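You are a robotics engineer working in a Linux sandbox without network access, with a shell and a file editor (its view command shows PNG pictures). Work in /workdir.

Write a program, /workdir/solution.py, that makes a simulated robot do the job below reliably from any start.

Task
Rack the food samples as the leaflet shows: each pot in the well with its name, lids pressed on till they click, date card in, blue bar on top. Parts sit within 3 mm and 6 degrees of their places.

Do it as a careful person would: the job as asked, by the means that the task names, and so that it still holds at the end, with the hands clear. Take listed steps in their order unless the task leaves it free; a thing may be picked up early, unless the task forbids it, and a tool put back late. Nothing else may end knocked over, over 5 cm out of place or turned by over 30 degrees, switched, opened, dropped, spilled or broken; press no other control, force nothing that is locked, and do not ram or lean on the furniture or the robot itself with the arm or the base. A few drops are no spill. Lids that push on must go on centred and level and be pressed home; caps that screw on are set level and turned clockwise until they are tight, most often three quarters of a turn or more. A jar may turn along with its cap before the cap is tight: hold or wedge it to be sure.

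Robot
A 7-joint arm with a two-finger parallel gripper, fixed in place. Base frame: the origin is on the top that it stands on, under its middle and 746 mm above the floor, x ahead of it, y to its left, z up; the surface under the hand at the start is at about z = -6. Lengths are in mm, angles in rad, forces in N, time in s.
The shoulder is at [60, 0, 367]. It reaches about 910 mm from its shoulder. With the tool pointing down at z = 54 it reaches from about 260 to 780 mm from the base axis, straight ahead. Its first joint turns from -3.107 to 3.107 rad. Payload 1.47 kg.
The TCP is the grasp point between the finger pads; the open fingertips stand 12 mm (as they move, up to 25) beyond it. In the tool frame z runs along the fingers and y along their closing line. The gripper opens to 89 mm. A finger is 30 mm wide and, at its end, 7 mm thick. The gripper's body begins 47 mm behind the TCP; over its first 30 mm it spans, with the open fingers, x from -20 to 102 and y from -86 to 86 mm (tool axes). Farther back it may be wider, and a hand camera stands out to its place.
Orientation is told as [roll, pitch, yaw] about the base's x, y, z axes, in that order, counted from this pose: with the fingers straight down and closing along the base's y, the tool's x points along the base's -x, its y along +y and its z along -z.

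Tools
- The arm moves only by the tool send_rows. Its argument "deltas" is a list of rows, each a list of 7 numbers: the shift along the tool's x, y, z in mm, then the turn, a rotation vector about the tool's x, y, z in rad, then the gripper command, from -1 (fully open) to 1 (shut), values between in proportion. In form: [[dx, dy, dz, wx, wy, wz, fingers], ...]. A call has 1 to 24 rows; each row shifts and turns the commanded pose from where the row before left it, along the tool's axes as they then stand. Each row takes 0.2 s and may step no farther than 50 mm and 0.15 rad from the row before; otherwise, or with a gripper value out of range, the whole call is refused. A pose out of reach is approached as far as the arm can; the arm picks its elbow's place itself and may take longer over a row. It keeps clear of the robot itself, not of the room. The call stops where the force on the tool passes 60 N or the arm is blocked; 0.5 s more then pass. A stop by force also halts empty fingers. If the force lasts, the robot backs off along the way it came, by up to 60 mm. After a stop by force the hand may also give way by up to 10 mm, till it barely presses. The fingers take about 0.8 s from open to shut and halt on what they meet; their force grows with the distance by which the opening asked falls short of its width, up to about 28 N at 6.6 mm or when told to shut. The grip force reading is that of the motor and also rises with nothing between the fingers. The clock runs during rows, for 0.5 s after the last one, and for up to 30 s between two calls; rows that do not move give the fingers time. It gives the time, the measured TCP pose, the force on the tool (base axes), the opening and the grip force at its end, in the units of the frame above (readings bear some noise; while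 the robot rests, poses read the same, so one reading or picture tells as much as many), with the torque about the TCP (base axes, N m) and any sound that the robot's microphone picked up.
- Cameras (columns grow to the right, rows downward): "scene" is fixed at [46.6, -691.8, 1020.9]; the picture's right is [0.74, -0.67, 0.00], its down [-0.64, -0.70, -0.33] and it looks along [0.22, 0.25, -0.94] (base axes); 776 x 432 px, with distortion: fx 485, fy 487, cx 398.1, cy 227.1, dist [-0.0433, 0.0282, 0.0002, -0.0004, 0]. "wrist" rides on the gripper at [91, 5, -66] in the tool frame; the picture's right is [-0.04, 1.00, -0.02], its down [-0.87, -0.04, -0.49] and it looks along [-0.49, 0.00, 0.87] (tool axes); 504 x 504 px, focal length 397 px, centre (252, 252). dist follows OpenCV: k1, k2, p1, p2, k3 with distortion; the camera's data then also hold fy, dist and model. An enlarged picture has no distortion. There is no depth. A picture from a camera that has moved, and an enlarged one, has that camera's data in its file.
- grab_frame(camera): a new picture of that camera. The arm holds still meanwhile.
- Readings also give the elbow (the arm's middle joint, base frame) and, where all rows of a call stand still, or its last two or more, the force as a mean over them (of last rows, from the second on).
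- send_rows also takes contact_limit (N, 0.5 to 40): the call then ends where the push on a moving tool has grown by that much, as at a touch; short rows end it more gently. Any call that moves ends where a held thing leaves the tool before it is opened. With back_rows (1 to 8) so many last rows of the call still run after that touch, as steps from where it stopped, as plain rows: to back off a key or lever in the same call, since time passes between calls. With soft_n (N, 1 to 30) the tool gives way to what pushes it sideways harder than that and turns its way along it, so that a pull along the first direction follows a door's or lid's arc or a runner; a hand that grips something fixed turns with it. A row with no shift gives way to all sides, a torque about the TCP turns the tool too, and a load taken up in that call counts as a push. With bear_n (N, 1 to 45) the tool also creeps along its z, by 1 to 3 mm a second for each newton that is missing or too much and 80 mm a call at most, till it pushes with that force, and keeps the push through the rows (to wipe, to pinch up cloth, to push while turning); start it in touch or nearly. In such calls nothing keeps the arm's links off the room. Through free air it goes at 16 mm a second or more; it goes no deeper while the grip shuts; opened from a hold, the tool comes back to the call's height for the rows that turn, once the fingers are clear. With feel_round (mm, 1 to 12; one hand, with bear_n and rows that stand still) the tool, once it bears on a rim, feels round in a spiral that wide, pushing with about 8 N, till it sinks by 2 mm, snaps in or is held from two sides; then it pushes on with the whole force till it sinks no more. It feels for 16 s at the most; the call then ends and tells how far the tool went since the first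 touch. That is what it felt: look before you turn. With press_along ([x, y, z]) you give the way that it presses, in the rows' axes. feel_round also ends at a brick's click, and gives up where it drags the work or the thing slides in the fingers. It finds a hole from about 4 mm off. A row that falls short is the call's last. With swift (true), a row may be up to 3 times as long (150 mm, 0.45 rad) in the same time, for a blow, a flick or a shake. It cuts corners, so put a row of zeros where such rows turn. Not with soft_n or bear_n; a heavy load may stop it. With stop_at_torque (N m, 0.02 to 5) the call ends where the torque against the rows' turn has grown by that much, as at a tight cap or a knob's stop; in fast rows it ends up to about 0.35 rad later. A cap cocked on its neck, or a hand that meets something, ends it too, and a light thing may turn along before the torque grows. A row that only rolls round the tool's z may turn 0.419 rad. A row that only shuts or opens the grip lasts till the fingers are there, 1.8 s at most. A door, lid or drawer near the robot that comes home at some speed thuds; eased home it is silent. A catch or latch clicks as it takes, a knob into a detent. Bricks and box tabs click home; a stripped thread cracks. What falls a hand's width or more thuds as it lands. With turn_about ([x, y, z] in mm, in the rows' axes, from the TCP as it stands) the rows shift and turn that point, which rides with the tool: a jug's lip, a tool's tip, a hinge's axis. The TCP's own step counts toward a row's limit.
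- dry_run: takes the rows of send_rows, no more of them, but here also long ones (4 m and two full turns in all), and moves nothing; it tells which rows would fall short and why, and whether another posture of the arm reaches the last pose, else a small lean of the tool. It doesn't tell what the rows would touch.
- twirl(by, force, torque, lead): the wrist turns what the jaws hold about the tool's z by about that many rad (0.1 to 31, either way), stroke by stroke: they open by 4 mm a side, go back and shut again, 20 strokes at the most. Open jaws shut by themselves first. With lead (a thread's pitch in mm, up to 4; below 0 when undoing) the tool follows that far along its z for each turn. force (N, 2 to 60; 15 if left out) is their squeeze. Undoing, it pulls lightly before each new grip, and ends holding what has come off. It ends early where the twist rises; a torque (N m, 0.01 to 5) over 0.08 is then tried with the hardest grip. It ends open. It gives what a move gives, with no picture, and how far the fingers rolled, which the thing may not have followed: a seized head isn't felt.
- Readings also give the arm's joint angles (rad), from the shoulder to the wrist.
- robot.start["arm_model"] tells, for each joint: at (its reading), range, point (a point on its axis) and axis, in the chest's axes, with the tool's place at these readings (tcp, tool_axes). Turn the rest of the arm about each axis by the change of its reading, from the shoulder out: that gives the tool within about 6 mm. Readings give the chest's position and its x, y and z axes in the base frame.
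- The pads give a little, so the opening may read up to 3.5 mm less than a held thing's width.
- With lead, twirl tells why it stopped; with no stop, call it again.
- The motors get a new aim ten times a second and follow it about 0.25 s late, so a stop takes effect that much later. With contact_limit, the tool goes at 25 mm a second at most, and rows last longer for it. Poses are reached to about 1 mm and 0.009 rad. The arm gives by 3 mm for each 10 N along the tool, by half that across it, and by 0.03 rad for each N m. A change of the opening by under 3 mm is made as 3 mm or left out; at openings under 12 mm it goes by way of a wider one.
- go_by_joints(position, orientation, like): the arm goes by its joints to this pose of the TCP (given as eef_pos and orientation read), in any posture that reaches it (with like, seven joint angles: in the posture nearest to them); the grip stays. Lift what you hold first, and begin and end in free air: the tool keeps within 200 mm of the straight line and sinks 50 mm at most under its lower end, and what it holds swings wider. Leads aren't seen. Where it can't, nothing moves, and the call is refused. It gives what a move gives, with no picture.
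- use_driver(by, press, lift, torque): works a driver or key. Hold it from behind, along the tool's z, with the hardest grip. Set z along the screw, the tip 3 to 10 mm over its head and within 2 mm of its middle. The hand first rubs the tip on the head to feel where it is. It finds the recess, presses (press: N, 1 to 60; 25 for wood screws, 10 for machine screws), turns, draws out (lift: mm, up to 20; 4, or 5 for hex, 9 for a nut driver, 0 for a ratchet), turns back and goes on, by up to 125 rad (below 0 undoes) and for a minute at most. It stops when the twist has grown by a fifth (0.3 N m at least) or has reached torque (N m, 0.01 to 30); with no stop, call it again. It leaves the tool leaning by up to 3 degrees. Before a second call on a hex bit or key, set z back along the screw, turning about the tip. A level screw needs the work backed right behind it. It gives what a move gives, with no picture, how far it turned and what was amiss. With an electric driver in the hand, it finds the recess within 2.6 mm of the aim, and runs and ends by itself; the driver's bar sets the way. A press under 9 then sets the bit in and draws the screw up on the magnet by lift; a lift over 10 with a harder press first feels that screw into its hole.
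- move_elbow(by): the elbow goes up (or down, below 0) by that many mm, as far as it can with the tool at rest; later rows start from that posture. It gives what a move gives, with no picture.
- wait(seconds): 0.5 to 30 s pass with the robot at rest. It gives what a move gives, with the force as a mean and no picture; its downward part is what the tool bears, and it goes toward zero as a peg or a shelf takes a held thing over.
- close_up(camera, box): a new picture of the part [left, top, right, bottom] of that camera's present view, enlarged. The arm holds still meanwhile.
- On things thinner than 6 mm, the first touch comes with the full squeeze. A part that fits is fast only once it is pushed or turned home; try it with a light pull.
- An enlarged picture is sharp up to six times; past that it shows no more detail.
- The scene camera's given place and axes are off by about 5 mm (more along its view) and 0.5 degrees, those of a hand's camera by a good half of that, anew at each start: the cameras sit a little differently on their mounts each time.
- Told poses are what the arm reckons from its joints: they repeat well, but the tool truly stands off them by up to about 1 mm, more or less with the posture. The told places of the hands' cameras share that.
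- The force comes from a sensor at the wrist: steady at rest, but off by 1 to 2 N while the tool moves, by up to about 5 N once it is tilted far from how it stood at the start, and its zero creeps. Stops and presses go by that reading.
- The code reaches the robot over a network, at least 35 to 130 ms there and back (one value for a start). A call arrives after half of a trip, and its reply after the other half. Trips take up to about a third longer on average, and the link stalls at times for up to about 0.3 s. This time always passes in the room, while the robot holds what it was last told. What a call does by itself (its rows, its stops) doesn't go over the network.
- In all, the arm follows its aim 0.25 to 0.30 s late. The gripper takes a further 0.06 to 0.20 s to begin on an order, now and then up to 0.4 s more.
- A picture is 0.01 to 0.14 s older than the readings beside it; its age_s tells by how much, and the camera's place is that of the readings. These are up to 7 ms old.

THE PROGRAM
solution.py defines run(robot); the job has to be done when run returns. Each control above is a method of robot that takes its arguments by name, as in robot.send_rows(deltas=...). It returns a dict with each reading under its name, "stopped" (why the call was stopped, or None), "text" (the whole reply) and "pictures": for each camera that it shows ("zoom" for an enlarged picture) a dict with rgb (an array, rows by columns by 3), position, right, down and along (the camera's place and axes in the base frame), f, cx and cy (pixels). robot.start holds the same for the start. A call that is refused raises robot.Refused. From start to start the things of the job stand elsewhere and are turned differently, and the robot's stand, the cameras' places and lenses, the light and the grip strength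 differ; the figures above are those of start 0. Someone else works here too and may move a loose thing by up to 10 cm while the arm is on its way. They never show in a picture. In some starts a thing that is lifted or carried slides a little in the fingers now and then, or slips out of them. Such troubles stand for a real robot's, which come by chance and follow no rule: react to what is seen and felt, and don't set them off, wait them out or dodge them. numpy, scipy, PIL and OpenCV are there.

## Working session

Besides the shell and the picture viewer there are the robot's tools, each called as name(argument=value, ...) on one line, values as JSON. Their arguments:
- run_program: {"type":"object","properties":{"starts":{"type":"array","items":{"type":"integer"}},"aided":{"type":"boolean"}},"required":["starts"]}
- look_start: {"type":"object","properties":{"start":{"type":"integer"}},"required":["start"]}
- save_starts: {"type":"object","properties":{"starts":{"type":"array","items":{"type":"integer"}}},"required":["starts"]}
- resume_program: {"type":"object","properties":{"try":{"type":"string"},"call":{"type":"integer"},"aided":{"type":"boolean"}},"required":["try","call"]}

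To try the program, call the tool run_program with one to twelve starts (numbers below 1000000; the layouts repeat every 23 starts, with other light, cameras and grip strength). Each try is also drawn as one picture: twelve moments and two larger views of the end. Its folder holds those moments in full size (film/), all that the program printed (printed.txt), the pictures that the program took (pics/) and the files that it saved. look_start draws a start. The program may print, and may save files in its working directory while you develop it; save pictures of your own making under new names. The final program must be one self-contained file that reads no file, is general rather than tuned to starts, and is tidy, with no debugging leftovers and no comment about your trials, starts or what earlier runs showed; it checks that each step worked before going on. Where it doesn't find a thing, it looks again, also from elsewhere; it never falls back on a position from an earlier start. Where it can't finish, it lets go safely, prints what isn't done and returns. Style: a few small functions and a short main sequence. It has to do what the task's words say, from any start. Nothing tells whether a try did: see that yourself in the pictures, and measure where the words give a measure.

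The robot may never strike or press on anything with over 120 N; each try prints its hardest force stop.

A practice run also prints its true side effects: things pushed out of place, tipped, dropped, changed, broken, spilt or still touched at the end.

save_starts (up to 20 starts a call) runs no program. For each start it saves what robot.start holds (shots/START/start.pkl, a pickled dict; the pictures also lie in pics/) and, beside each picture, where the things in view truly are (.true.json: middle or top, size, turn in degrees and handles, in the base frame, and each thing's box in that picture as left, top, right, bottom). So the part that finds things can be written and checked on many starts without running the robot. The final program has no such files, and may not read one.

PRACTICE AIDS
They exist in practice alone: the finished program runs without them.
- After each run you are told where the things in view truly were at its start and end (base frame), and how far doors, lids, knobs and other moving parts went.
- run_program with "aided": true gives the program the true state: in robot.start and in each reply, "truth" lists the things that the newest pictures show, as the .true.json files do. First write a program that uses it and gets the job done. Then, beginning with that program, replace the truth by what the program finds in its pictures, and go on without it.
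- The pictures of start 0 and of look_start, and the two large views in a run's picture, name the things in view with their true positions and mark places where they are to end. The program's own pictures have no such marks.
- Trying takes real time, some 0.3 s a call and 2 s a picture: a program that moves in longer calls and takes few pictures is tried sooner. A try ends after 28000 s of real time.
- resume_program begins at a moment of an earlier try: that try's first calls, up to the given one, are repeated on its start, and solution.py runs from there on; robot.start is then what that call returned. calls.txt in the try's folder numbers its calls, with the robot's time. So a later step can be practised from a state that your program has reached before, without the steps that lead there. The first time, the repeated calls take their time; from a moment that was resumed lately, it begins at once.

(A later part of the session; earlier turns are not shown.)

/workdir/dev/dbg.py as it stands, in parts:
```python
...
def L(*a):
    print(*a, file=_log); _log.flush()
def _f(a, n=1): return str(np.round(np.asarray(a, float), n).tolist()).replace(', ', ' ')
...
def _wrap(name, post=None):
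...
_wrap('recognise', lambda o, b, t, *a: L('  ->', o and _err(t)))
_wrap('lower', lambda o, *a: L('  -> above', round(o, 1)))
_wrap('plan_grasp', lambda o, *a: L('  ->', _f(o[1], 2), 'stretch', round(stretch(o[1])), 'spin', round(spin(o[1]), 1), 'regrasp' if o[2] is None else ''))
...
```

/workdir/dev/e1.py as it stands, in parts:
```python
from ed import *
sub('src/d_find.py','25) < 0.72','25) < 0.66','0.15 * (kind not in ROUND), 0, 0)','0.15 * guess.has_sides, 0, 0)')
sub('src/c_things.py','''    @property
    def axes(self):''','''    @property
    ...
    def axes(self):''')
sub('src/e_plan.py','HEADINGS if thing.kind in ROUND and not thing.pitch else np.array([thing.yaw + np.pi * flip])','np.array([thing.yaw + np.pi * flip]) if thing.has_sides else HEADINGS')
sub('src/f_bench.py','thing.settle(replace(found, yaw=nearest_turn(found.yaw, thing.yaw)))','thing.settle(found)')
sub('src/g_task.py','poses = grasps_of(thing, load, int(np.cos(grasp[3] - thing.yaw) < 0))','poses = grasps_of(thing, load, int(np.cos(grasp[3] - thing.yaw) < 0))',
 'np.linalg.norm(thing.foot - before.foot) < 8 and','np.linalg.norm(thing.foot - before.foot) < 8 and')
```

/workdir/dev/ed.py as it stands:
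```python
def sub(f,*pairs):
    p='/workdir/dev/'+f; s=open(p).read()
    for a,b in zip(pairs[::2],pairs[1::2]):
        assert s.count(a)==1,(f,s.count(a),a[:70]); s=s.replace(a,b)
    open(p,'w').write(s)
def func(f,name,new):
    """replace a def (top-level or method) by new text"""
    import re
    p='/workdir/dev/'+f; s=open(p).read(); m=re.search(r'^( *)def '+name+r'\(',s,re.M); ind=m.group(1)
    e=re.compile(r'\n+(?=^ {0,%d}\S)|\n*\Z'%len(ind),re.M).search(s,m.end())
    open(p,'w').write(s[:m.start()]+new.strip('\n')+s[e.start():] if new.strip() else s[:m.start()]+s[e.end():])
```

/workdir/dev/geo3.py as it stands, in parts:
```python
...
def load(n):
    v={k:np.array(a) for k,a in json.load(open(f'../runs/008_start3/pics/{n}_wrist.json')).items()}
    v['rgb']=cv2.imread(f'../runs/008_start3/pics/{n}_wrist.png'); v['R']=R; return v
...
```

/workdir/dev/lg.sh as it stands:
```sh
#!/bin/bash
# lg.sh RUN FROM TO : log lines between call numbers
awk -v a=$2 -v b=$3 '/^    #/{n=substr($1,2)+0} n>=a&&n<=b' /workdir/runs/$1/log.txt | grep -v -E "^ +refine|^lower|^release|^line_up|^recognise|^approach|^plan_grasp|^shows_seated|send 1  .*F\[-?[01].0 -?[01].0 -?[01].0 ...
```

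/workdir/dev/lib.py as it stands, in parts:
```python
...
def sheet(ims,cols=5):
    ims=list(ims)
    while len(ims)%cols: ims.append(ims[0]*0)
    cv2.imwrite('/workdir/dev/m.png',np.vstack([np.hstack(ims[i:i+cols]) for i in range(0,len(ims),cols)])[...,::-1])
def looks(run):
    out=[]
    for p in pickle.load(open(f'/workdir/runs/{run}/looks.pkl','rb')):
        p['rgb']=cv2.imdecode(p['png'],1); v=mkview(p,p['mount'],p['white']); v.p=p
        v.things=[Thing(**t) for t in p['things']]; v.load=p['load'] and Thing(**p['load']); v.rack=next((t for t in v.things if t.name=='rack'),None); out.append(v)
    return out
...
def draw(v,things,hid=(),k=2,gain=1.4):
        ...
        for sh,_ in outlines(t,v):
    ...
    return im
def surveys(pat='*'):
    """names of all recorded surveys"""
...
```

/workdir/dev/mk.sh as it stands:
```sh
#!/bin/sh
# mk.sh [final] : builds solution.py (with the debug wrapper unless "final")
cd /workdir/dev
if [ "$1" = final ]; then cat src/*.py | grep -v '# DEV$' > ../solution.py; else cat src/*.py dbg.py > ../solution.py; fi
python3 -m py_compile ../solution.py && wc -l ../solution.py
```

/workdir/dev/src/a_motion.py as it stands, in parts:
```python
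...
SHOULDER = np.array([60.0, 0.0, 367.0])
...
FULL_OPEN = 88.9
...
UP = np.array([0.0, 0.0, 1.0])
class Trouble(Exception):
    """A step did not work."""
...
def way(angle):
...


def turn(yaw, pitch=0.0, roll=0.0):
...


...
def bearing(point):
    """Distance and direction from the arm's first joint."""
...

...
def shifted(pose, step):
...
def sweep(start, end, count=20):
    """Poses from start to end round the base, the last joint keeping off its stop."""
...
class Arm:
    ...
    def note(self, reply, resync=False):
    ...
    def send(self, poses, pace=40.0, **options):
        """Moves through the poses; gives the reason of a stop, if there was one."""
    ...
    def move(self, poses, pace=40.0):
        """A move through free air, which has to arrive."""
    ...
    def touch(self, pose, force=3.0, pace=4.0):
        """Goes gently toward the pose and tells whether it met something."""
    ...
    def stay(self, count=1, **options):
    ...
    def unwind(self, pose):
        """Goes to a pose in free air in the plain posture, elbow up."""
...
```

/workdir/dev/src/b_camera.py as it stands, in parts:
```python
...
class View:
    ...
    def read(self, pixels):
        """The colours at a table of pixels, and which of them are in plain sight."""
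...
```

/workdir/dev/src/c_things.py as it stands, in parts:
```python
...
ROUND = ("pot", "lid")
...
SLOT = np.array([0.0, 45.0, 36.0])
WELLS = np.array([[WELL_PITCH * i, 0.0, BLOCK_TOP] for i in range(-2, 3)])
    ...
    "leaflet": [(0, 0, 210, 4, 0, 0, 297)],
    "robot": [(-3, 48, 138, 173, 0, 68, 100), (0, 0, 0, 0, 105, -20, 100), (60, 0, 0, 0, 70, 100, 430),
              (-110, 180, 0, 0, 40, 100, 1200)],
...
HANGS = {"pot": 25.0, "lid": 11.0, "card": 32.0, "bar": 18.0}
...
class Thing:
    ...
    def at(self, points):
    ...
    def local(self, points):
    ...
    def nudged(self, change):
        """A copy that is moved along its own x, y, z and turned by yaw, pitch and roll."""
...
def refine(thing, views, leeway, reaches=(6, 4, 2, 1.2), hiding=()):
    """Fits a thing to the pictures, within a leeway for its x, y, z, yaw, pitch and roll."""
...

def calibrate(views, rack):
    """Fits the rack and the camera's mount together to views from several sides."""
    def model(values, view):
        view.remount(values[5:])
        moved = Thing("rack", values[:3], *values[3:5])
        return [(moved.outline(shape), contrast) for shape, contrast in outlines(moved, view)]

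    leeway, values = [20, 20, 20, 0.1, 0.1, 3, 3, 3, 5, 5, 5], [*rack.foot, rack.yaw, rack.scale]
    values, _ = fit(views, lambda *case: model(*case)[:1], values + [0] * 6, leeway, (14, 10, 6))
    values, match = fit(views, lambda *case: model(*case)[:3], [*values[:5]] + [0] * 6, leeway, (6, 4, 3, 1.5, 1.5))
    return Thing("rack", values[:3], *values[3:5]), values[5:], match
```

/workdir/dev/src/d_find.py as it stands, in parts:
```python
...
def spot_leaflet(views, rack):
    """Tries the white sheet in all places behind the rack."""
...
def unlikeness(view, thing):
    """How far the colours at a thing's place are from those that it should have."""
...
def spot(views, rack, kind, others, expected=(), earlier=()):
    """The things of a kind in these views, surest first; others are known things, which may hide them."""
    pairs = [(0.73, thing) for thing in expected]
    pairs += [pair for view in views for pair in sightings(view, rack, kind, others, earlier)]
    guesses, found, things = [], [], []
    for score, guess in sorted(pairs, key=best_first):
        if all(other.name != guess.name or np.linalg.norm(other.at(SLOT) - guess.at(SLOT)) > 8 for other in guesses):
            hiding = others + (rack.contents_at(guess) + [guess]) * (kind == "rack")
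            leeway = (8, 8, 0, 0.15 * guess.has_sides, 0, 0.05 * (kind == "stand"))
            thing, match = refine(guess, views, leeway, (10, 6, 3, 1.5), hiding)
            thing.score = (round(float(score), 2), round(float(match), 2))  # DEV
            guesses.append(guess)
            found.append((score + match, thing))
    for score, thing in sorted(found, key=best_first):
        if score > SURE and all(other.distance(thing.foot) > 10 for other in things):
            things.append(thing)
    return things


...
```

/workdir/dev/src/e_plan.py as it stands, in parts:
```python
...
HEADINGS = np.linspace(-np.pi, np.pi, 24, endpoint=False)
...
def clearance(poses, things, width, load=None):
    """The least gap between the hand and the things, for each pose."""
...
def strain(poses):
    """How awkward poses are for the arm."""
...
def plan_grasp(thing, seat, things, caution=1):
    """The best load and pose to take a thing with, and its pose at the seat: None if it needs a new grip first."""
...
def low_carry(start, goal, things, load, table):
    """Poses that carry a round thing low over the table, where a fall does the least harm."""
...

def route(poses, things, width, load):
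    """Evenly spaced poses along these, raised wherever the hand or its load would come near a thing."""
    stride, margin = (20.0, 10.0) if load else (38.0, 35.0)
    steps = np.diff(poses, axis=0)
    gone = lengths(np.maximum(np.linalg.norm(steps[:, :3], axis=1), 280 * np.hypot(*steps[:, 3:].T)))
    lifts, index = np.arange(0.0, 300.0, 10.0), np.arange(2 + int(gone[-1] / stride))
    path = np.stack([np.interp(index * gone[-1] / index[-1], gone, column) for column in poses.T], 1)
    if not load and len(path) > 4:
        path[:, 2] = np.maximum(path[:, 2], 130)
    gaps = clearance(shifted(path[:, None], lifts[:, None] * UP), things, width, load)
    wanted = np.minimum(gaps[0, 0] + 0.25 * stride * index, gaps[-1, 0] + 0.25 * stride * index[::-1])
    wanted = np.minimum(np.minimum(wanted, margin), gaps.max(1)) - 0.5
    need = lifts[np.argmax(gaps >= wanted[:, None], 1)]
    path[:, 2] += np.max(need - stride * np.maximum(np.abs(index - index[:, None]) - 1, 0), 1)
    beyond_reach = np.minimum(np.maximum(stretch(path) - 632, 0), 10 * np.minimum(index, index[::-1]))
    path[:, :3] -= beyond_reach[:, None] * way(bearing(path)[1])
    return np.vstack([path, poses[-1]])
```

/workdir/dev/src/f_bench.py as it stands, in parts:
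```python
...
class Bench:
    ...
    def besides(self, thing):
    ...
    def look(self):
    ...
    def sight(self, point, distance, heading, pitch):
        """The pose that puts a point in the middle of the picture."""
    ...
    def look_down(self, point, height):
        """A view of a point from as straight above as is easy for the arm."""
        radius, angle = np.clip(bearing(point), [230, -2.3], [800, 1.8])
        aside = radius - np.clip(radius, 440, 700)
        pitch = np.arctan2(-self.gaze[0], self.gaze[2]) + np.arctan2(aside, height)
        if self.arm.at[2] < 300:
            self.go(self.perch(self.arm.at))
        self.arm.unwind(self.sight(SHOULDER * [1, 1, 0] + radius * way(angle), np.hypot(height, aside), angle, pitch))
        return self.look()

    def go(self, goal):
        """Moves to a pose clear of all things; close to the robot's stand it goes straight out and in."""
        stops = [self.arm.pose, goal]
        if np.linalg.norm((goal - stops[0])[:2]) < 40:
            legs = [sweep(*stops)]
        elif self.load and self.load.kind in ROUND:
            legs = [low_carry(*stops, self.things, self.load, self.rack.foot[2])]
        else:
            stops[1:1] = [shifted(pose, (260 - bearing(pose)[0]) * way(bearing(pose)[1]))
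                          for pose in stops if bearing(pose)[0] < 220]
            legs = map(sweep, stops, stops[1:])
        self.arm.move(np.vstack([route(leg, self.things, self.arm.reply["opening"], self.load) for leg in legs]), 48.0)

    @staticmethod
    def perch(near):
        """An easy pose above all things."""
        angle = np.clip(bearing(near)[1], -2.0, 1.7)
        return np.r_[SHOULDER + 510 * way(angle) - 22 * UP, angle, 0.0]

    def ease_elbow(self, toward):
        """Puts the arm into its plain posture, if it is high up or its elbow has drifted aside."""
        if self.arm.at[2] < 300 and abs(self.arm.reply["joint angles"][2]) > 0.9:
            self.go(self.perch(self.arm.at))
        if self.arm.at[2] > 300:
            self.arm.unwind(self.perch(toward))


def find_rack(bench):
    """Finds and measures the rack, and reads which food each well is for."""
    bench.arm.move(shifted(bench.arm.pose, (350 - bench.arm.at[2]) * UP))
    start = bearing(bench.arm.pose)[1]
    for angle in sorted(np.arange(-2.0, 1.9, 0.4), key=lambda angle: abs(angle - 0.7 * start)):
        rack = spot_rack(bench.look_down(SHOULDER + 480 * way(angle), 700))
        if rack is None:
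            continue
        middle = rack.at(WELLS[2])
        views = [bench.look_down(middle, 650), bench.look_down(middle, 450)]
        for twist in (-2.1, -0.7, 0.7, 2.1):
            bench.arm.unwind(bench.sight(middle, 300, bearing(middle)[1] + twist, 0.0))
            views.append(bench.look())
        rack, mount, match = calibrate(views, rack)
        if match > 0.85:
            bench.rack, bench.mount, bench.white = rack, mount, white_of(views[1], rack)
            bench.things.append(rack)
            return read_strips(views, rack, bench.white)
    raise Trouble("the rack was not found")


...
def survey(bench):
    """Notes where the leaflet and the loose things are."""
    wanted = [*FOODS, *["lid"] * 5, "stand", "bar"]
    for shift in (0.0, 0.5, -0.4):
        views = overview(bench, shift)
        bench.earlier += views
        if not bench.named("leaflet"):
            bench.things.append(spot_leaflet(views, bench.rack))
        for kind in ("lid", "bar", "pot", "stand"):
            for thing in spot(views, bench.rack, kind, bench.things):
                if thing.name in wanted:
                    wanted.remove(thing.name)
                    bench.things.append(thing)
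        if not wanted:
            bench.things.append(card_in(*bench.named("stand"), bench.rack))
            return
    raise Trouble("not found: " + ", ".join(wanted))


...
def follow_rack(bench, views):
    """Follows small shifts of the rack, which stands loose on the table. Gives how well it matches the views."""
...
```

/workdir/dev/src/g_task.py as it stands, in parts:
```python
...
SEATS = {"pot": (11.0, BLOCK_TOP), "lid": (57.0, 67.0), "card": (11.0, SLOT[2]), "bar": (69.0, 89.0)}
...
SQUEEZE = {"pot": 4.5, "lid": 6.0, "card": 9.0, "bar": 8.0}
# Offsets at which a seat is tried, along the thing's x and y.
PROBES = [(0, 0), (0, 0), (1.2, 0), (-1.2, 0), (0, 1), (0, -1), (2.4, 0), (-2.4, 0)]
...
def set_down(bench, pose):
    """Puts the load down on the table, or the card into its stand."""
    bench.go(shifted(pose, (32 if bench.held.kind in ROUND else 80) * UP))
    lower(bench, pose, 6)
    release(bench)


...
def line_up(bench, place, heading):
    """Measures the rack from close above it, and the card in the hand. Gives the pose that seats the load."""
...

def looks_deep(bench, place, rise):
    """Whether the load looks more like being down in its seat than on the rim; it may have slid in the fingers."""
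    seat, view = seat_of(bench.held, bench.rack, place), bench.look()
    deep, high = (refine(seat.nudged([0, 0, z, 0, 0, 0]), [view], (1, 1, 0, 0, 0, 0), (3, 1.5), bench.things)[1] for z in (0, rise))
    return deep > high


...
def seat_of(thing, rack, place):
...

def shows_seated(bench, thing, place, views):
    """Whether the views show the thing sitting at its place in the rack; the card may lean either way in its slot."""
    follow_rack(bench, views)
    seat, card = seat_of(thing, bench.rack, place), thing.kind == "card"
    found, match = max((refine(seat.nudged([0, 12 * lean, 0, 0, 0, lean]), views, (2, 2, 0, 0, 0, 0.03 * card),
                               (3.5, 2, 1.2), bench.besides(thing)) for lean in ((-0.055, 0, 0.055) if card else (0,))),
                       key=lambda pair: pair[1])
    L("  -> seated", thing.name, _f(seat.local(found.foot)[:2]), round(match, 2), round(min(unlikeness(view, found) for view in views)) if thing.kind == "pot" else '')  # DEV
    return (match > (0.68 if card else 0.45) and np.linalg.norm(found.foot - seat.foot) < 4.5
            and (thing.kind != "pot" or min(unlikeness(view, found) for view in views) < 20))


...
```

View /workdir/dev/m.png

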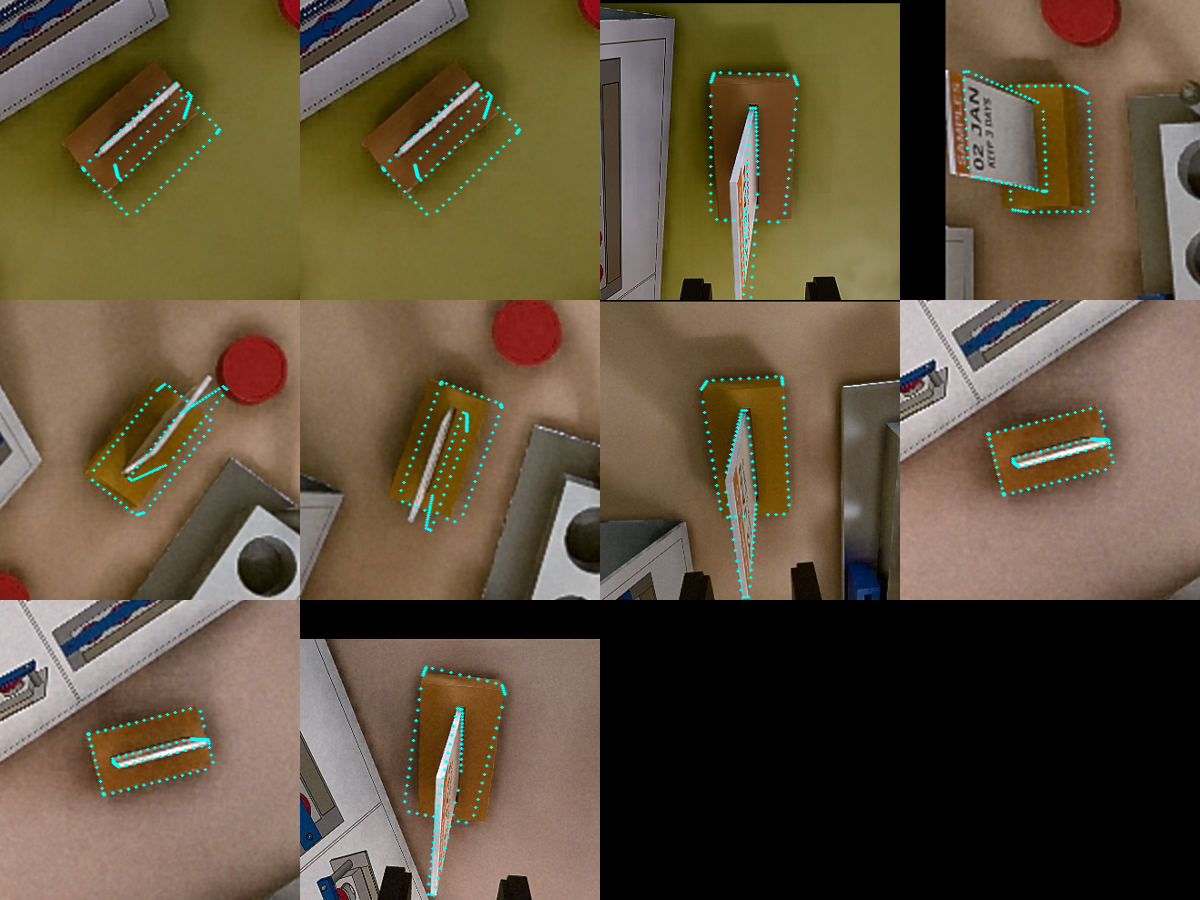

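```bash
cd /workdir/dev && python3 - <<'E'
exec(open('ed.py').read())
sub('src/c_things.py','def calibrate(','''def best_fit(thing, views, leeway, reaches, hiding):
    """Fits a thing that rests on its foot. The card may lean either way, and it misleads the first guess at its stand."""
    leans = (-0.055, 0.0, 0.055) if thing.kind in ("card", "stand") else (0.0,)
    offsets = (-16, -8, 0, 8, 16) if thing.kind == "stand" else (0,)
    return max((refine(thing.nudged([0, offset + 12 * lean, 0, 0, 0, lean]), views, (*leeway, 0, leans[-1] / 2), reaches, hiding)
                for offset, lean in product(offsets, leans)), key=lambda pair: pair[1])


def calibrate(''')
sub('src/d_find.py','''            leeway = (8, 8, 0, 0.15 * guess.has_sides, 0, 0.05 * (kind == "stand"))
            thing, match = refine(guess, views, leeway, (10, 6, 3, 1.5), hiding)''','''            thing, match = best_fit(guess, views, (8, 8, 0, 0.15 * guess.has_sides), (10, 6, 3, 1.5), hiding)''')
func('src/g_task.py','shows_seated','''
def shows_seated(bench, thing, place, views):
    """Whether the views show the thing sitting at its place in the rack."""
    follow_rack(bench, views)
    seat = seat_of(thing, bench.rack, place)
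    found, match = best_fit(seat, views, (2, 2, 0, 0), (3.5, 2, 1.2), bench.besides(thing))
    L("  -> seated", thing.name, _f(seat.local(found.foot)[:2]), round(match, 2), round(min(unlikeness(view, found) for view in views)) if thing.kind == "pot" else '')  # DEV
    return (match > LEAST_MATCH[thing.kind] and np.linalg.norm(found.foot - seat.foot) < 4.5
            and (thing.kind != "pot" or min(unlikeness(view, found) for view in views) < 20))
''')
sub('src/g_task.py','# Offsets at which a seat','''# The share of its outline that a seated thing has to show.
LEAST_MATCH = {"pot": 0.45, "lid": 0.55, "card": 0.68, "bar": 0.58}
# Offsets at which a seat''')
# wall
sub('src/c_things.py','''    "robot": [(''','''    "wall": [(0, 710, 2000, 500, 0, -500, 2000)],
    "robot": [(''')
sub('src/e_plan.py','def route(','''def drawn_in(poses, things):
    """The poses, moved toward the base where the hand would come near the wall."""
    walls = [thing for thing in things if thing.name == "wall"]
    for _ in walls * 3:
        short = np.maximum(25 - clearance(poses, walls, FULL_OPEN), 0)
        poses = shifted(poses, -short[..., None] * way(bearing(poses)[1]))
    return poses


def way_out(pose, things, width, load):
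    """The nearest pose at this height from which a load can rise past the robot's plate, which overhangs the table."""
    distances = np.arange(0.0, 200.0, 10.0)
    poses = shifted(pose, distances[:, None, None] * way(HEADINGS))
    over = np.min([clearance(shifted(poses, lift * UP), things[:1], width, load) for lift in (25, 50, 75)], 0)
    beside = np.minimum.accumulate(clearance(poses, things, width, load))
    costs = distances[:, None] + 30 * np.maximum(18 - over, 0) + 30 * np.maximum(min(beside[0, 0], 12) - beside, 0)
    return poses.reshape(-1, 5)[np.argmin(costs + strain(poses))]


def route(''','''    if not load and len(path) > 4:
''','''    path = drawn_in(path, things)
    if not load and len(path) > 4:
''')
sub('src/f_bench.py','''        self.arm.unwind(self.sight(SHOULDER * [1, 1, 0]''','''        self.swing(self.sight(SHOULDER * [1, 1, 0]''',
'''            self.arm.unwind(self.perch(toward))''','''            self.swing(self.perch(toward))''',
'''            bench.arm.unwind(bench.sight(''','''            bench.swing(bench.sight(''',
'''    @staticmethod
    def perch(near):''','''    def swing(self, goal):
        """Goes to a high pose by the joints, through a nearer one if the wall is in the way."""
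        path = sweep(self.arm.pose, drawn_in(goal, self.things))
        inner = drawn_in(path, self.things)
        apart = np.linalg.norm(inner - path, axis=1)
        if apart.max() > 20:
            self.arm.unwind(inner[np.argmax(apart)])
        self.arm.unwind(path[-1])

    def perch(self, near):''','''        return np.r_[SHOULDER + 510 * way(angle) - 22 * UP, angle, 0.0]''','''        return drawn_in(np.r_[SHOULDER + 510 * way(angle) - 22 * UP, angle, 0.0], self.things)''',
'''            bench.things.append(spot_leaflet(views, bench.rack))
''','''            leaflet = spot_leaflet(views, bench.rack)
            bench.things += [leaflet, Thing("wall", leaflet.foot, leaflet.yaw)]
''','"""Notes where the leaflet and the loose things are."""','"""Notes where the loose things are, and the leaflet with the wall behind it."""',
'''        aside = radius - np.clip(radius, 440, 700)
''','''        aside = radius - (np.clip(radius, 440, 700) if self.rack else 410)
''')
func('src/f_bench.py','go','''
    def go(self, goal):
        """Moves to a pose clear of all things; close to the robot's plate it goes straight out and in."""
        stops, width = [self.arm.pose, goal], self.arm.reply["opening"]
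        if self.load and self.load.kind == "bar":
            stops[1:1] = [way_out(pose, self.things, width, self.load) for pose in stops]
        elif np.linalg.norm((goal - stops[0])[:2]) > 40:
            if self.load and self.load.kind in ROUND:
                poses = low_carry(*stops, self.things, self.load, self.rack.foot[2])
                return self.arm.move(route(poses, self.things, width, self.load), 48.0)
            stops[1:1] = [shifted(pose, (260 - bearing(pose)[0]) * way(bearing(pose)[1]))
                          for pose in stops if bearing(pose)[0] < 220]
        self.arm.move(np.vstack([route(leg, self.things, width, self.load) for leg in map(sweep, stops, stops[1:])]), 48.0)
''')
E
time python3 t17.py '0[12]*'; ./lg.sh 025_start10 0 22 | cut -c1-120 | grep go_b
```

```text
12: 0.56+0.96@1 / 0.73+0.9@1 | 3: 0.7+0.64@2 / 0.73+0.98@2 | 7: 0.41+0.9@0 / 0.73+0.88@1 | 9: 0.68+0.97@1 | 21: 0.65+0.98@1 / 0.73+0.92@2 | 22: 0.54+0.89@2 / 0.73+0.9@2 | 6: 0.65+0.93@1 / 0.73+0.96@1 | 1: 0.62+0.96@1 / 0.73+0.98@2 | 15: 0.57+0.95@0 FP0.99@186 / 0.73+0.94@1 | 16: 0.76+0.95@1 / 0.73+0.96@1 | 18: 0.71+0.94@0 / 0.73+0.92@1 | 5: 0.66+0.96@1 / 0.73+0.96@1 | 0: 0.63+0.92@1 / 0.73+0.97@1 | 2: 0.45+0.94@1 FP1.04@865 / 0.73+0.97@2 | 4: 0.57+0.88@2 | 10: 0.58+0.98@1 / 0.73+0.95@1 | 11: 0.71+0.92@1 / 0.73+0.95@2 | 13: 0.57+0.92@2 / 0.73+0.96@3 | 14: 0.68+0.87@2 / 0.73+0.95@2 | 17: 0.57+0.98@2 / 0.73+0.96@1 | 19: 0.6+0.98@1 | 20: 0.57+0.92@2 | 8: 0.54+0.9@2 / 0.73+0.98@1
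#2 go_b 0  t4 [486.5 -136.3 592.6] [0 0.62 2.74] F[0 0 0] w88.9/0 q[-0.3 -0.5 0 2 -0.1 1 0.1]  
#5 go_b 0  t6 [454.4 -153.8 543.2] [0 0.62 2.68] F[0 0 0] w88.9/0 q[-0.3 -0.6 0 2.2 -0.1 0.9 0.2]  
#8 go_b 0  t9 [449.4 -165 343.1] [0 0.62 2.68] F[1 0 0] w88.9/0 q[0.2 -0.6 -0.6 2.7 -0.9 0.5 0.7]  
#11 go_b 0  t12 [405.2 -261 204.9] [0 0 0.58] F[0 0 0] w88.9/0 q[-0.5 0.1 -0.2 2.3 0 0.7 1.9]  
#14 go_b 0  t15 [515.9 -275 205.8] [0 0 1.99] F[0 0 0] w88.9/0 q[-0.5 0.4 0 2 0 0.8 0.6]  
#17 go_b 0  t18 [548.8 -168.1 205.4] [0 0 -2.9] F[0 0 0] w88.9/0 q[-0.3 0.3 0 2 0 0.8 -0.6]  
#20 go_b 0  t22 [449.6 -118 205.5] [0 0 -1.5] F[0 0 0] w88.9/0 q[-0.4 0 0.1 2.4 0 0.7 -1.9]  
real	2m49.990s
user	5m31.868s
sys	0m0.993s
```

```bash
cd /workdir/dev && python3 - <<'E'
exec(open('ed.py').read())
sub('src/f_bench.py','(np.clip(radius, 440, 700) if self.rack else 410)','np.clip(radius, 440, 700)','SHOULDER + 480 * way(angle), 700','SHOULDER + 440 * way(angle), 700')
sub('src/g_task.py','(32 if bench.held.kind in ROUND else 80)','(80 if bench.held.kind == "card" else 32)')
E
cat > t18.py <<'E'
exec(open('/workdir/dev/lib.py').read())
class A:
    reply={'opening':22.}
    def move(s,p,pace): s.path=p
class B(Bench):
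    def __init__(s): s.arm=A()
out=[]
for run in {r.split('_')[1]:r for r in surveys('0[12]*')}.values():
    v=next((v for v in looks(run) if any(t.name=='bar' for t in v.things)),None)
    if not v: continue
    b=B(); b.rack=v.rack; bar=next(t for t in v.things if t.name=='bar'); lf=next(t for t in v.things if t.name=='leaflet')
    b.things=[t for t in v.things if t.kind in('robot','rack','leaflet','stand')]+[Thing('wall',lf.foot,lf.yaw)]+[seat_of(Thing(k,0),b.rack,w) for k in('stew','lid') for w in WELLS]+[seat_of(Thing('card',0),b.rack,SLOT)]
    b.load,g,p=plan_grasp(bar,seat_of(bar,b.rack,WELLS[2]),b.things); b.arm.pose=shifted(g,28*UP); b.go(shifted(p,45*UP))
    w=way_out(b.arm.pose,b.things,22.,b.load); H=HANGS['bar']; HANGS['bar']=0
    out.append(f"{run[9:]}: out {np.linalg.norm((w-b.arm.pose)[:2]):.0f} robot {clearance(b.arm.path,b.things[:1],22.,b.load).min():.0f} all {clearance(b.arm.path,b.things,22.,b.load).min():.0f}"); HANGS['bar']=H
print(' | '.join(out))
E
python3 t18.py; grep -B14 -A8 -m1 "above 7.5" ../runs/025_start10/log.txt | grep -v "refine rack" | sed -E 's/\.0\b//g; s/STOP stopped in row ([0-9]+): the force on the tool changed.*/TOUCH \1/; s/^ +//' | cut -c1-230
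```

```text
12: out 60 robot 19 all 19 | 3: out 0 robot 133 all 24 | 7: out 0 robot 101 all 24 | 9: out 0 robot 54 all 22 | 21: out 0 robot 73 all 24 | 22: out 0 robot 183 all 24 | 6: out 120 robot 26 all 25 | 1: out 60 robot 37 all 24 | 15: out 0 robot 185 all 21 | 16: out 0 robot 71 all 23 | 18: out 0 robot 64 all 24 | 5: out 0 robot 96 all 23 | 0: out 0 robot 51 all 24 | 2: out 0 robot 116 all 24 | 4: out 0 robot 112 all 25 | 10: out 0 robot 98 all 25 | 11: out 0 robot 137 all 24 | 13: out 0 robot 54 all 24 | 14: out 0 robot 48 all 22 | 17: out 0 robot 154 all 26 | 19: out 0 robot 60 all 24 | 20: out 0 robot 40 all 24 | 8: out 0 robot 105 all 23
#169 send 13 {'contact_limit': 8} t265 [506.1 -434.6 18.9] [0 0 2.36] F[0 -0 -0] w68/0 q[-0.5 1 -0.3 1.5 0.4 0.7 -0.2]  
#170 send 1  t266 [505.9 -434.7 18.9] [0 0 2.36] F[0 -0 0] w44.6/18 q[-0.5 1 -0.3 1.5 0.4 0.7 -0.2]  
#171 send 4  t268 [505.9 -434.3 39.4] [0 0 2.36] F[0 -0 -0] w44.6/18 q[-0.5 1 -0.3 1.5 0.4 0.7 -0.2]  
insert
#172 send 24  t274 [313.4 -209.5 48.6] [-0 -0 2.05] F[0 -0 -0] w44.6/19 q[-0.3 0.4 -0.3 2.7 0.7 0.2 -0.1]  
#173 send 9  t277 [397 -120.1 98.9] [-0 0 2.28] F[0 -0 -0] w44.6/18 q[0.2 0.2 -0.5 2.6 0.3 0.3 0.3]  
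line_up
#174 send 1  t278 [397.1 -120.2 99] [-0 0 2.28] F[0 -0 -0] w44.6/18 q[0.2 0.2 -0.5 2.6 0.3 0.3 0.3]  
look 31 #175
-> load lid [-0 0 -25.6] err[0.3 -0.1 -0.3] tilt -0.1/0 true 0
#176 send 1  t279 [398.3 -120.9 98.8] [-0 0 2.28] F[0 -0 -0] w44.6/18 q[0.2 0.2 -0.5 2.6 0.3 0.3 0.3]  
lower
#177 send 15 {'contact_limit': 4} t282 [398.3 -120.8 79.2] [-0 0 2.28] F[0 -1 -0] w44.6/19 q[0.2 0.3 -0.4 2.6 0.4 0.3 0.2]  TOUCH 10
-> above 7.5
#178 send 3 {'bear_n': 6, 'feel_round': 4} t299 [395.2 -120.5 72.3] [0.01 0.01 2.28] F[4 1 4] w44.6/18 q[0.1 0.3 -0.4 2.6 0.4 0.2 0.2]  
release
#179 send 1  t301 [395.3 -120.6 72.4] [0.01 0.01 2.28] F[0 -0 -0] w57.6/0 q[0.1 0.3 -0.4 2.6 0.4 0.2 0.2]  
#180 send 5  t303 [387.1 -118.8 132.6] [0.01 0.02 2.28] F[0 -0 -0] w57.6/0 q[0.3 0 -0.7 2.7 -0 0.4 0.5]  
#181 send 1  t304 [387.4 -118.9 132.4] [0.01 0.02 2.28] F[0 -0 -0] w57.6/0 q[0.3 0 -0.7 2.7 -0 0.4 0.5]  
#182 send 1  t304 [387.3 -118.9 132.4] [0.01 0.02 2.28] F[0 -0 -0] w57.6/0 q[0.3 0 -0.7 2.7 -0 0.4 0.5]  
look 32 #183
shows_seated lid
```

```bash
cd /workdir/dev && python3 - <<'E'
exec(open('ed.py').read())
func('src/a_motion.py','bear','''
    def feel_round(self):
        """Bears down lightly and feels round for a seat."""
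        self.stay(3, bear_n=6, feel_round=4, press_along=(-UP @ self.axes).tolist())
        self.note(self.reply, resync=True)
''')
func('src/g_task.py','lower','''
def lower(bench, pose, slack, force=4.0):
    """Lowers the hand or its load to a pose, or up to the slack below it, till it rests."""
    bench.arm.touch(shifted(pose, -slack * UP), force, 2.5)
    if bench.held and not bench.arm.holds:
        raise Trouble(f"the {bench.held.name} has slipped out")
''')
func('src/g_task.py','looks_deep','''
def is_home(bench, place, pose):
    """Whether the load is down in its seat. If the hand stands high, the camera tells: the load may have slid."""
    above, kind = bench.arm.at[2] - pose[2], bench.held.kind
    if above < 3.5:
        return above > -4.5
    seat, view = seat_of(bench.held, bench.rack, place), bench.look()
    deep, high = (refine(seat.nudged([0, 0, z - SEATS[kind][0], 0, 0, 0]), [view], (1, 1, 0, 0, 0, 0), (3, 1.5), bench.things)[1]
                  for z in SEATS[kind])
    return deep > max(high, LEAST_MATCH[kind])
''')
func('src/g_task.py','insert','''
def push_in(bench, place, pose):
    """Lowers the load gently, then firmly, then feeling round, and tells whether it came home."""
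    lower(bench, pose, 8)
    home = is_home(bench, place, pose)
    if home or bench.held.kind == "card":
        return home
    lower(bench, pose, 3, 10.0)
    if is_home(bench, place, pose):
        return True
    bench.arm.feel_round()
    return is_home(bench, place, pose)


def insert(bench, place, pose):
    """Brings the load over its seat and lowers it till it rests at the right depth."""
    arm, kind = bench.arm, bench.held.kind
    rise = bench.rack.scale * np.diff(SEATS[kind])[0]
    bench.go(shifted(pose, (rise + HANGS[kind] + 7) * UP))
    for x, y in PROBES if kind == "card" else PROBES[:2]:
        pose = shifted(line_up(bench, place, pose[3]), turn(pose[3]) @ [x, y, 0])
        arm.move(shifted(pose, (arm.at[2] - pose[2]) * UP), 10.0)
        if push_in(bench, place, pose):
            return
        arm.send(shifted(arm.pose, (max(pose[2] + rise - arm.at[2], 0) + 8) * UP), 10.0)
    raise Trouble(f"the {bench.held.name} did not go in")
''')
sub('dbg.py',"_wrap('lower', lambda o, *a: L('  -> above', round(o, 1)))","_wrap('lower', lambda o, b, p, *a: L('  -> above', round(b.arm.at[2] - p[2], 1)))\n_wrap('is_home', lambda o, b, _, p: L('  -> home', o, round(b.arm.at[2] - p[2], 1)))")
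exec(open('/workdir/dev/lib.py').read())
Ls=looks('025_start8'); ims=[]
for i,v in enumerate(Ls):
    if v.load or v.eye[2]>260: continue
    for t in v.things:
        if t.kind=='pot' and t.pitch and np.linalg.norm(t.foot[:2]-v.p['at'][:2])<120:
            f,m=refine(t,[v],(8,8,0,.15,0,0),(10,6,3,1.5),v.things[:3]); print(i,t.name,m); ims.append(draw(v,[t,f],v.things[:3],1))
sheet(ims,3)
E
grep -E "moved|HEARD" ../runs/025_start8/log.txt | grep -v "tilt [01]$" | cut -c1-120
```

```text
32 peas 0.8051948051948052
42 peas 0.7012987012987013
52 peas 0.922077922077922
70 custard 0.3333333333333333
81 custard 0.4230769230769231
      moved peas sample pot [245.0, -121.0, 25.0] [343.0, -269.0, 18.0] tilt 89
      moved peas sample pot [343.0, -269.0, 18.0] [346.0, -245.0, 18.0] tilt 89
      moved peas sample pot [346.0, -245.0, 18.0] [350.0, -283.0, 18.0] tilt 89
      moved custard sample pot [232.0, -61.0, 25.0] [241.0, -28.0, 18.0] tilt 89
      moved date card [257.0, -386.0, 94.0] [255.0, -385.0, 62.0] tilt 3
```

View /workdir/dev/m.png

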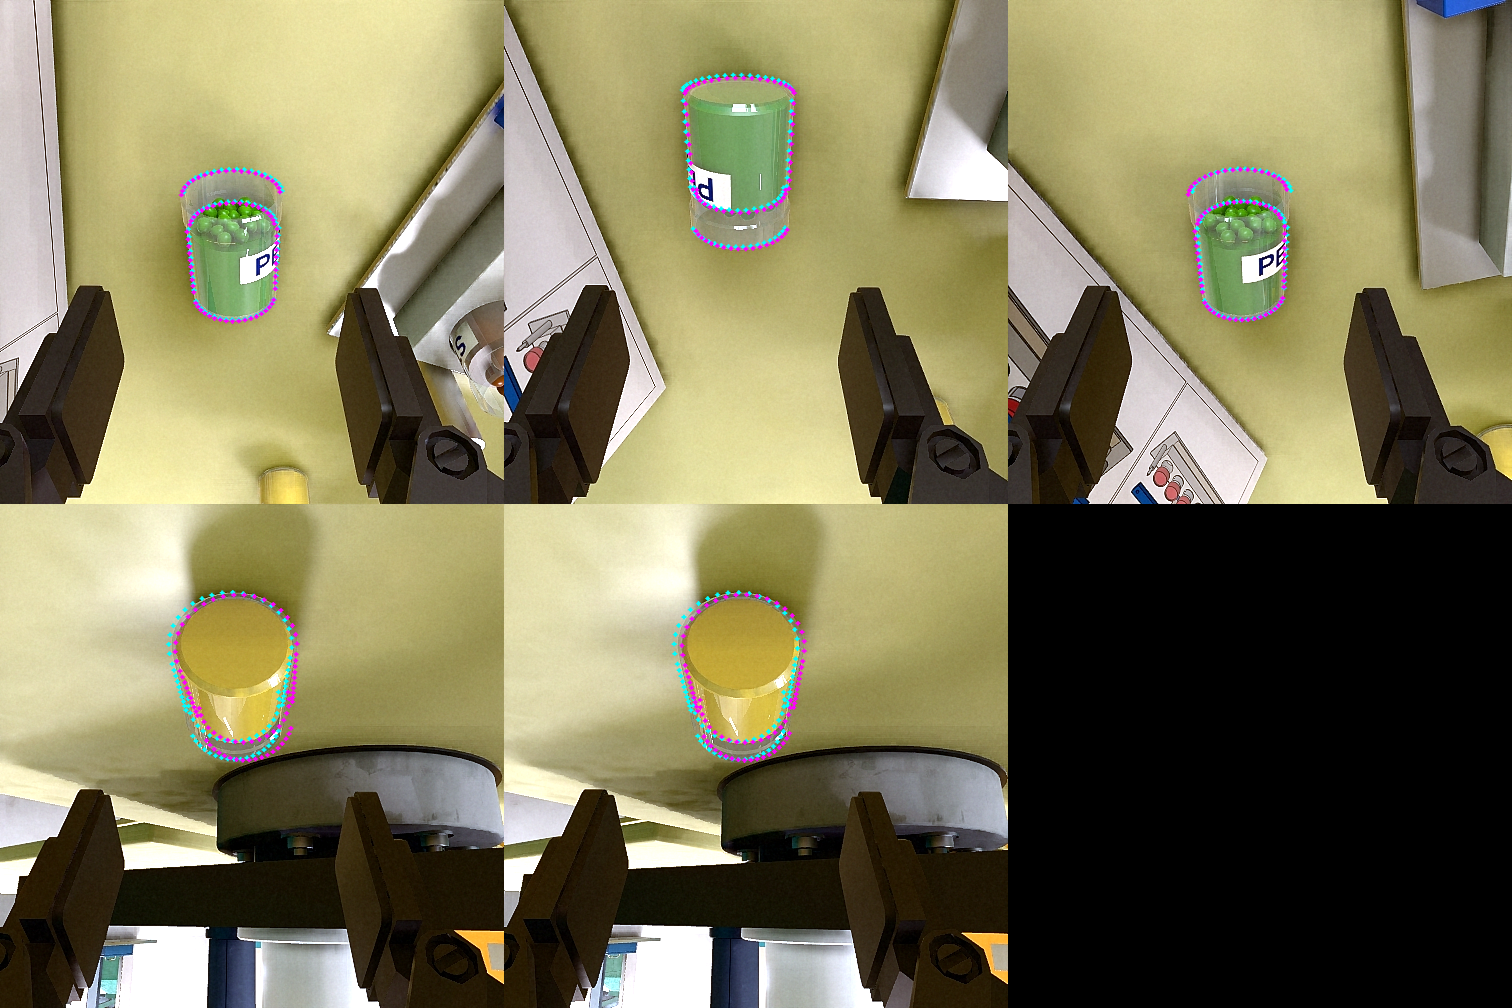

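```bash
cd /workdir/dev; for r in "104 107" "144 158" "194 209"; do ./lg.sh 025_start8 $r | grep -v -E "^(take|set_down|->|insert)" | sed -E 's/ q\[[^]]*\]//; s/ t[0-9]+ / /; s/ send//' | awk '!/\/0 *$/' | cut -c1-140; echo; done
```

```text
#105 1  [245.9 -124.8 53.5] [0 -0.4 2.09] F[-1 0 0] w38.4/19  
#106 6  [252.5 -136 88.6] [0 -0.4 2.09] F[0 1 0] w38.4/18  
#107 12  [346.6 -274.4 88.7] [0 -0.4 1.86] F[-1 0 1] w35.2/0  STOP stopped in row 11: the held thing left the tool
!! TROUBLE in set_down the hand did not arrive (stopped in row 11: the held thing left the tool
recover

#145 1  [350.1 -288.3 34.4] [0 0 1.92] F[0 0 0] w39.2/18  
#146 5  [350.6 -287.6 69.6] [0 0 1.92] F[0 0 0] w39.2/18  
#147 24  [381.4 -246.3 99.7] [0 0 -2.76] F[0 0 0] w39.2/18  
#148 18  [345.1 -228.9 69.9] [0 0 -1.57] F[0 0 0] w39.2/18  
#149 17 cl4 [345.2 -228.8 34.5] [0 0 -1.57] F[0 0 1] w39.2/18  TOUCH 17
#157 1  [345.2 -221.6 33.7] [0 -0.47 -1.57] F[2 -1 -1] w38.8/17  
#158 6  [345 -208.7 63.5] [0 -0.47 -1.57] F[1 -1 -1] w34.8/0  STOP stopped in row 6: the held thing left the tool
!! TROUBLE in take the hand did not arrive (stopped in row 6: the held thing left the tool
recover

#196 1  [344.9 -224.4 34.8] [0 0 1.56] F[0 0 0] w39.2/19  
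#197 5  [345 -224.4 69.4] [0 0 1.56] F[0 0 -1] w39.2/19  
#198 24  [343.1 -269 69.8] [0 0 -3.1] F[0 0 -1] w39.2/19  
#199 19  [340.8 -304.1 69.5] [0 0 -1.83] F[0 0 -1] w39.2/18  
#200 17 cl4 [341.5 -303.9 35.2] [0 0 -1.84] F[0 0 0] w39.2/18  TOUCH 16
#208 1  [337.5 -319 26.3] [0 1.1 -1.84] F[-2 1 2] w38.8/17  
#209 5  [338 -319 61.7] [0 1.1 -1.84] F[-2 1 2] w34.4/0  STOP stopped in row 5: the held thing left the tool
!! TROUBLE in take the hand did not arrive (stopped in row 5: the held thing left the tool
recover
```

```bash
cd /workdir/dev && ./mk.sh && python3 smoke.py | tail -5
```

```text
1475 ../solution.pyTraceback (most recent call last):
  File "/workdir/dev/smoke.py", line 33, in <module>
    force('recognise',lambda:np.random.rand()>.15); force('follow_rack',lambda:1.); force('shows_seated',lambda:np.random.rand()>.2); force('looks_deep',lambda:np.random.rand()>.5)
                                                                                                                                      ~~~~~^^^^^^^^^^^^^^^^^^^^^^^^^^^^^^^^^^^^^^^^^
  File "/workdir/dev/smoke.py", line 24, in force
    f=G[name]; n={}
      ~^^^^^^
KeyError: 'looks_deep'
```

```bash
cd /workdir/dev && sed -i "s/looks_deep/is_home/" smoke.py && python3 smoke.py 2>&1 | tail -5
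```

```text
smoke done
```

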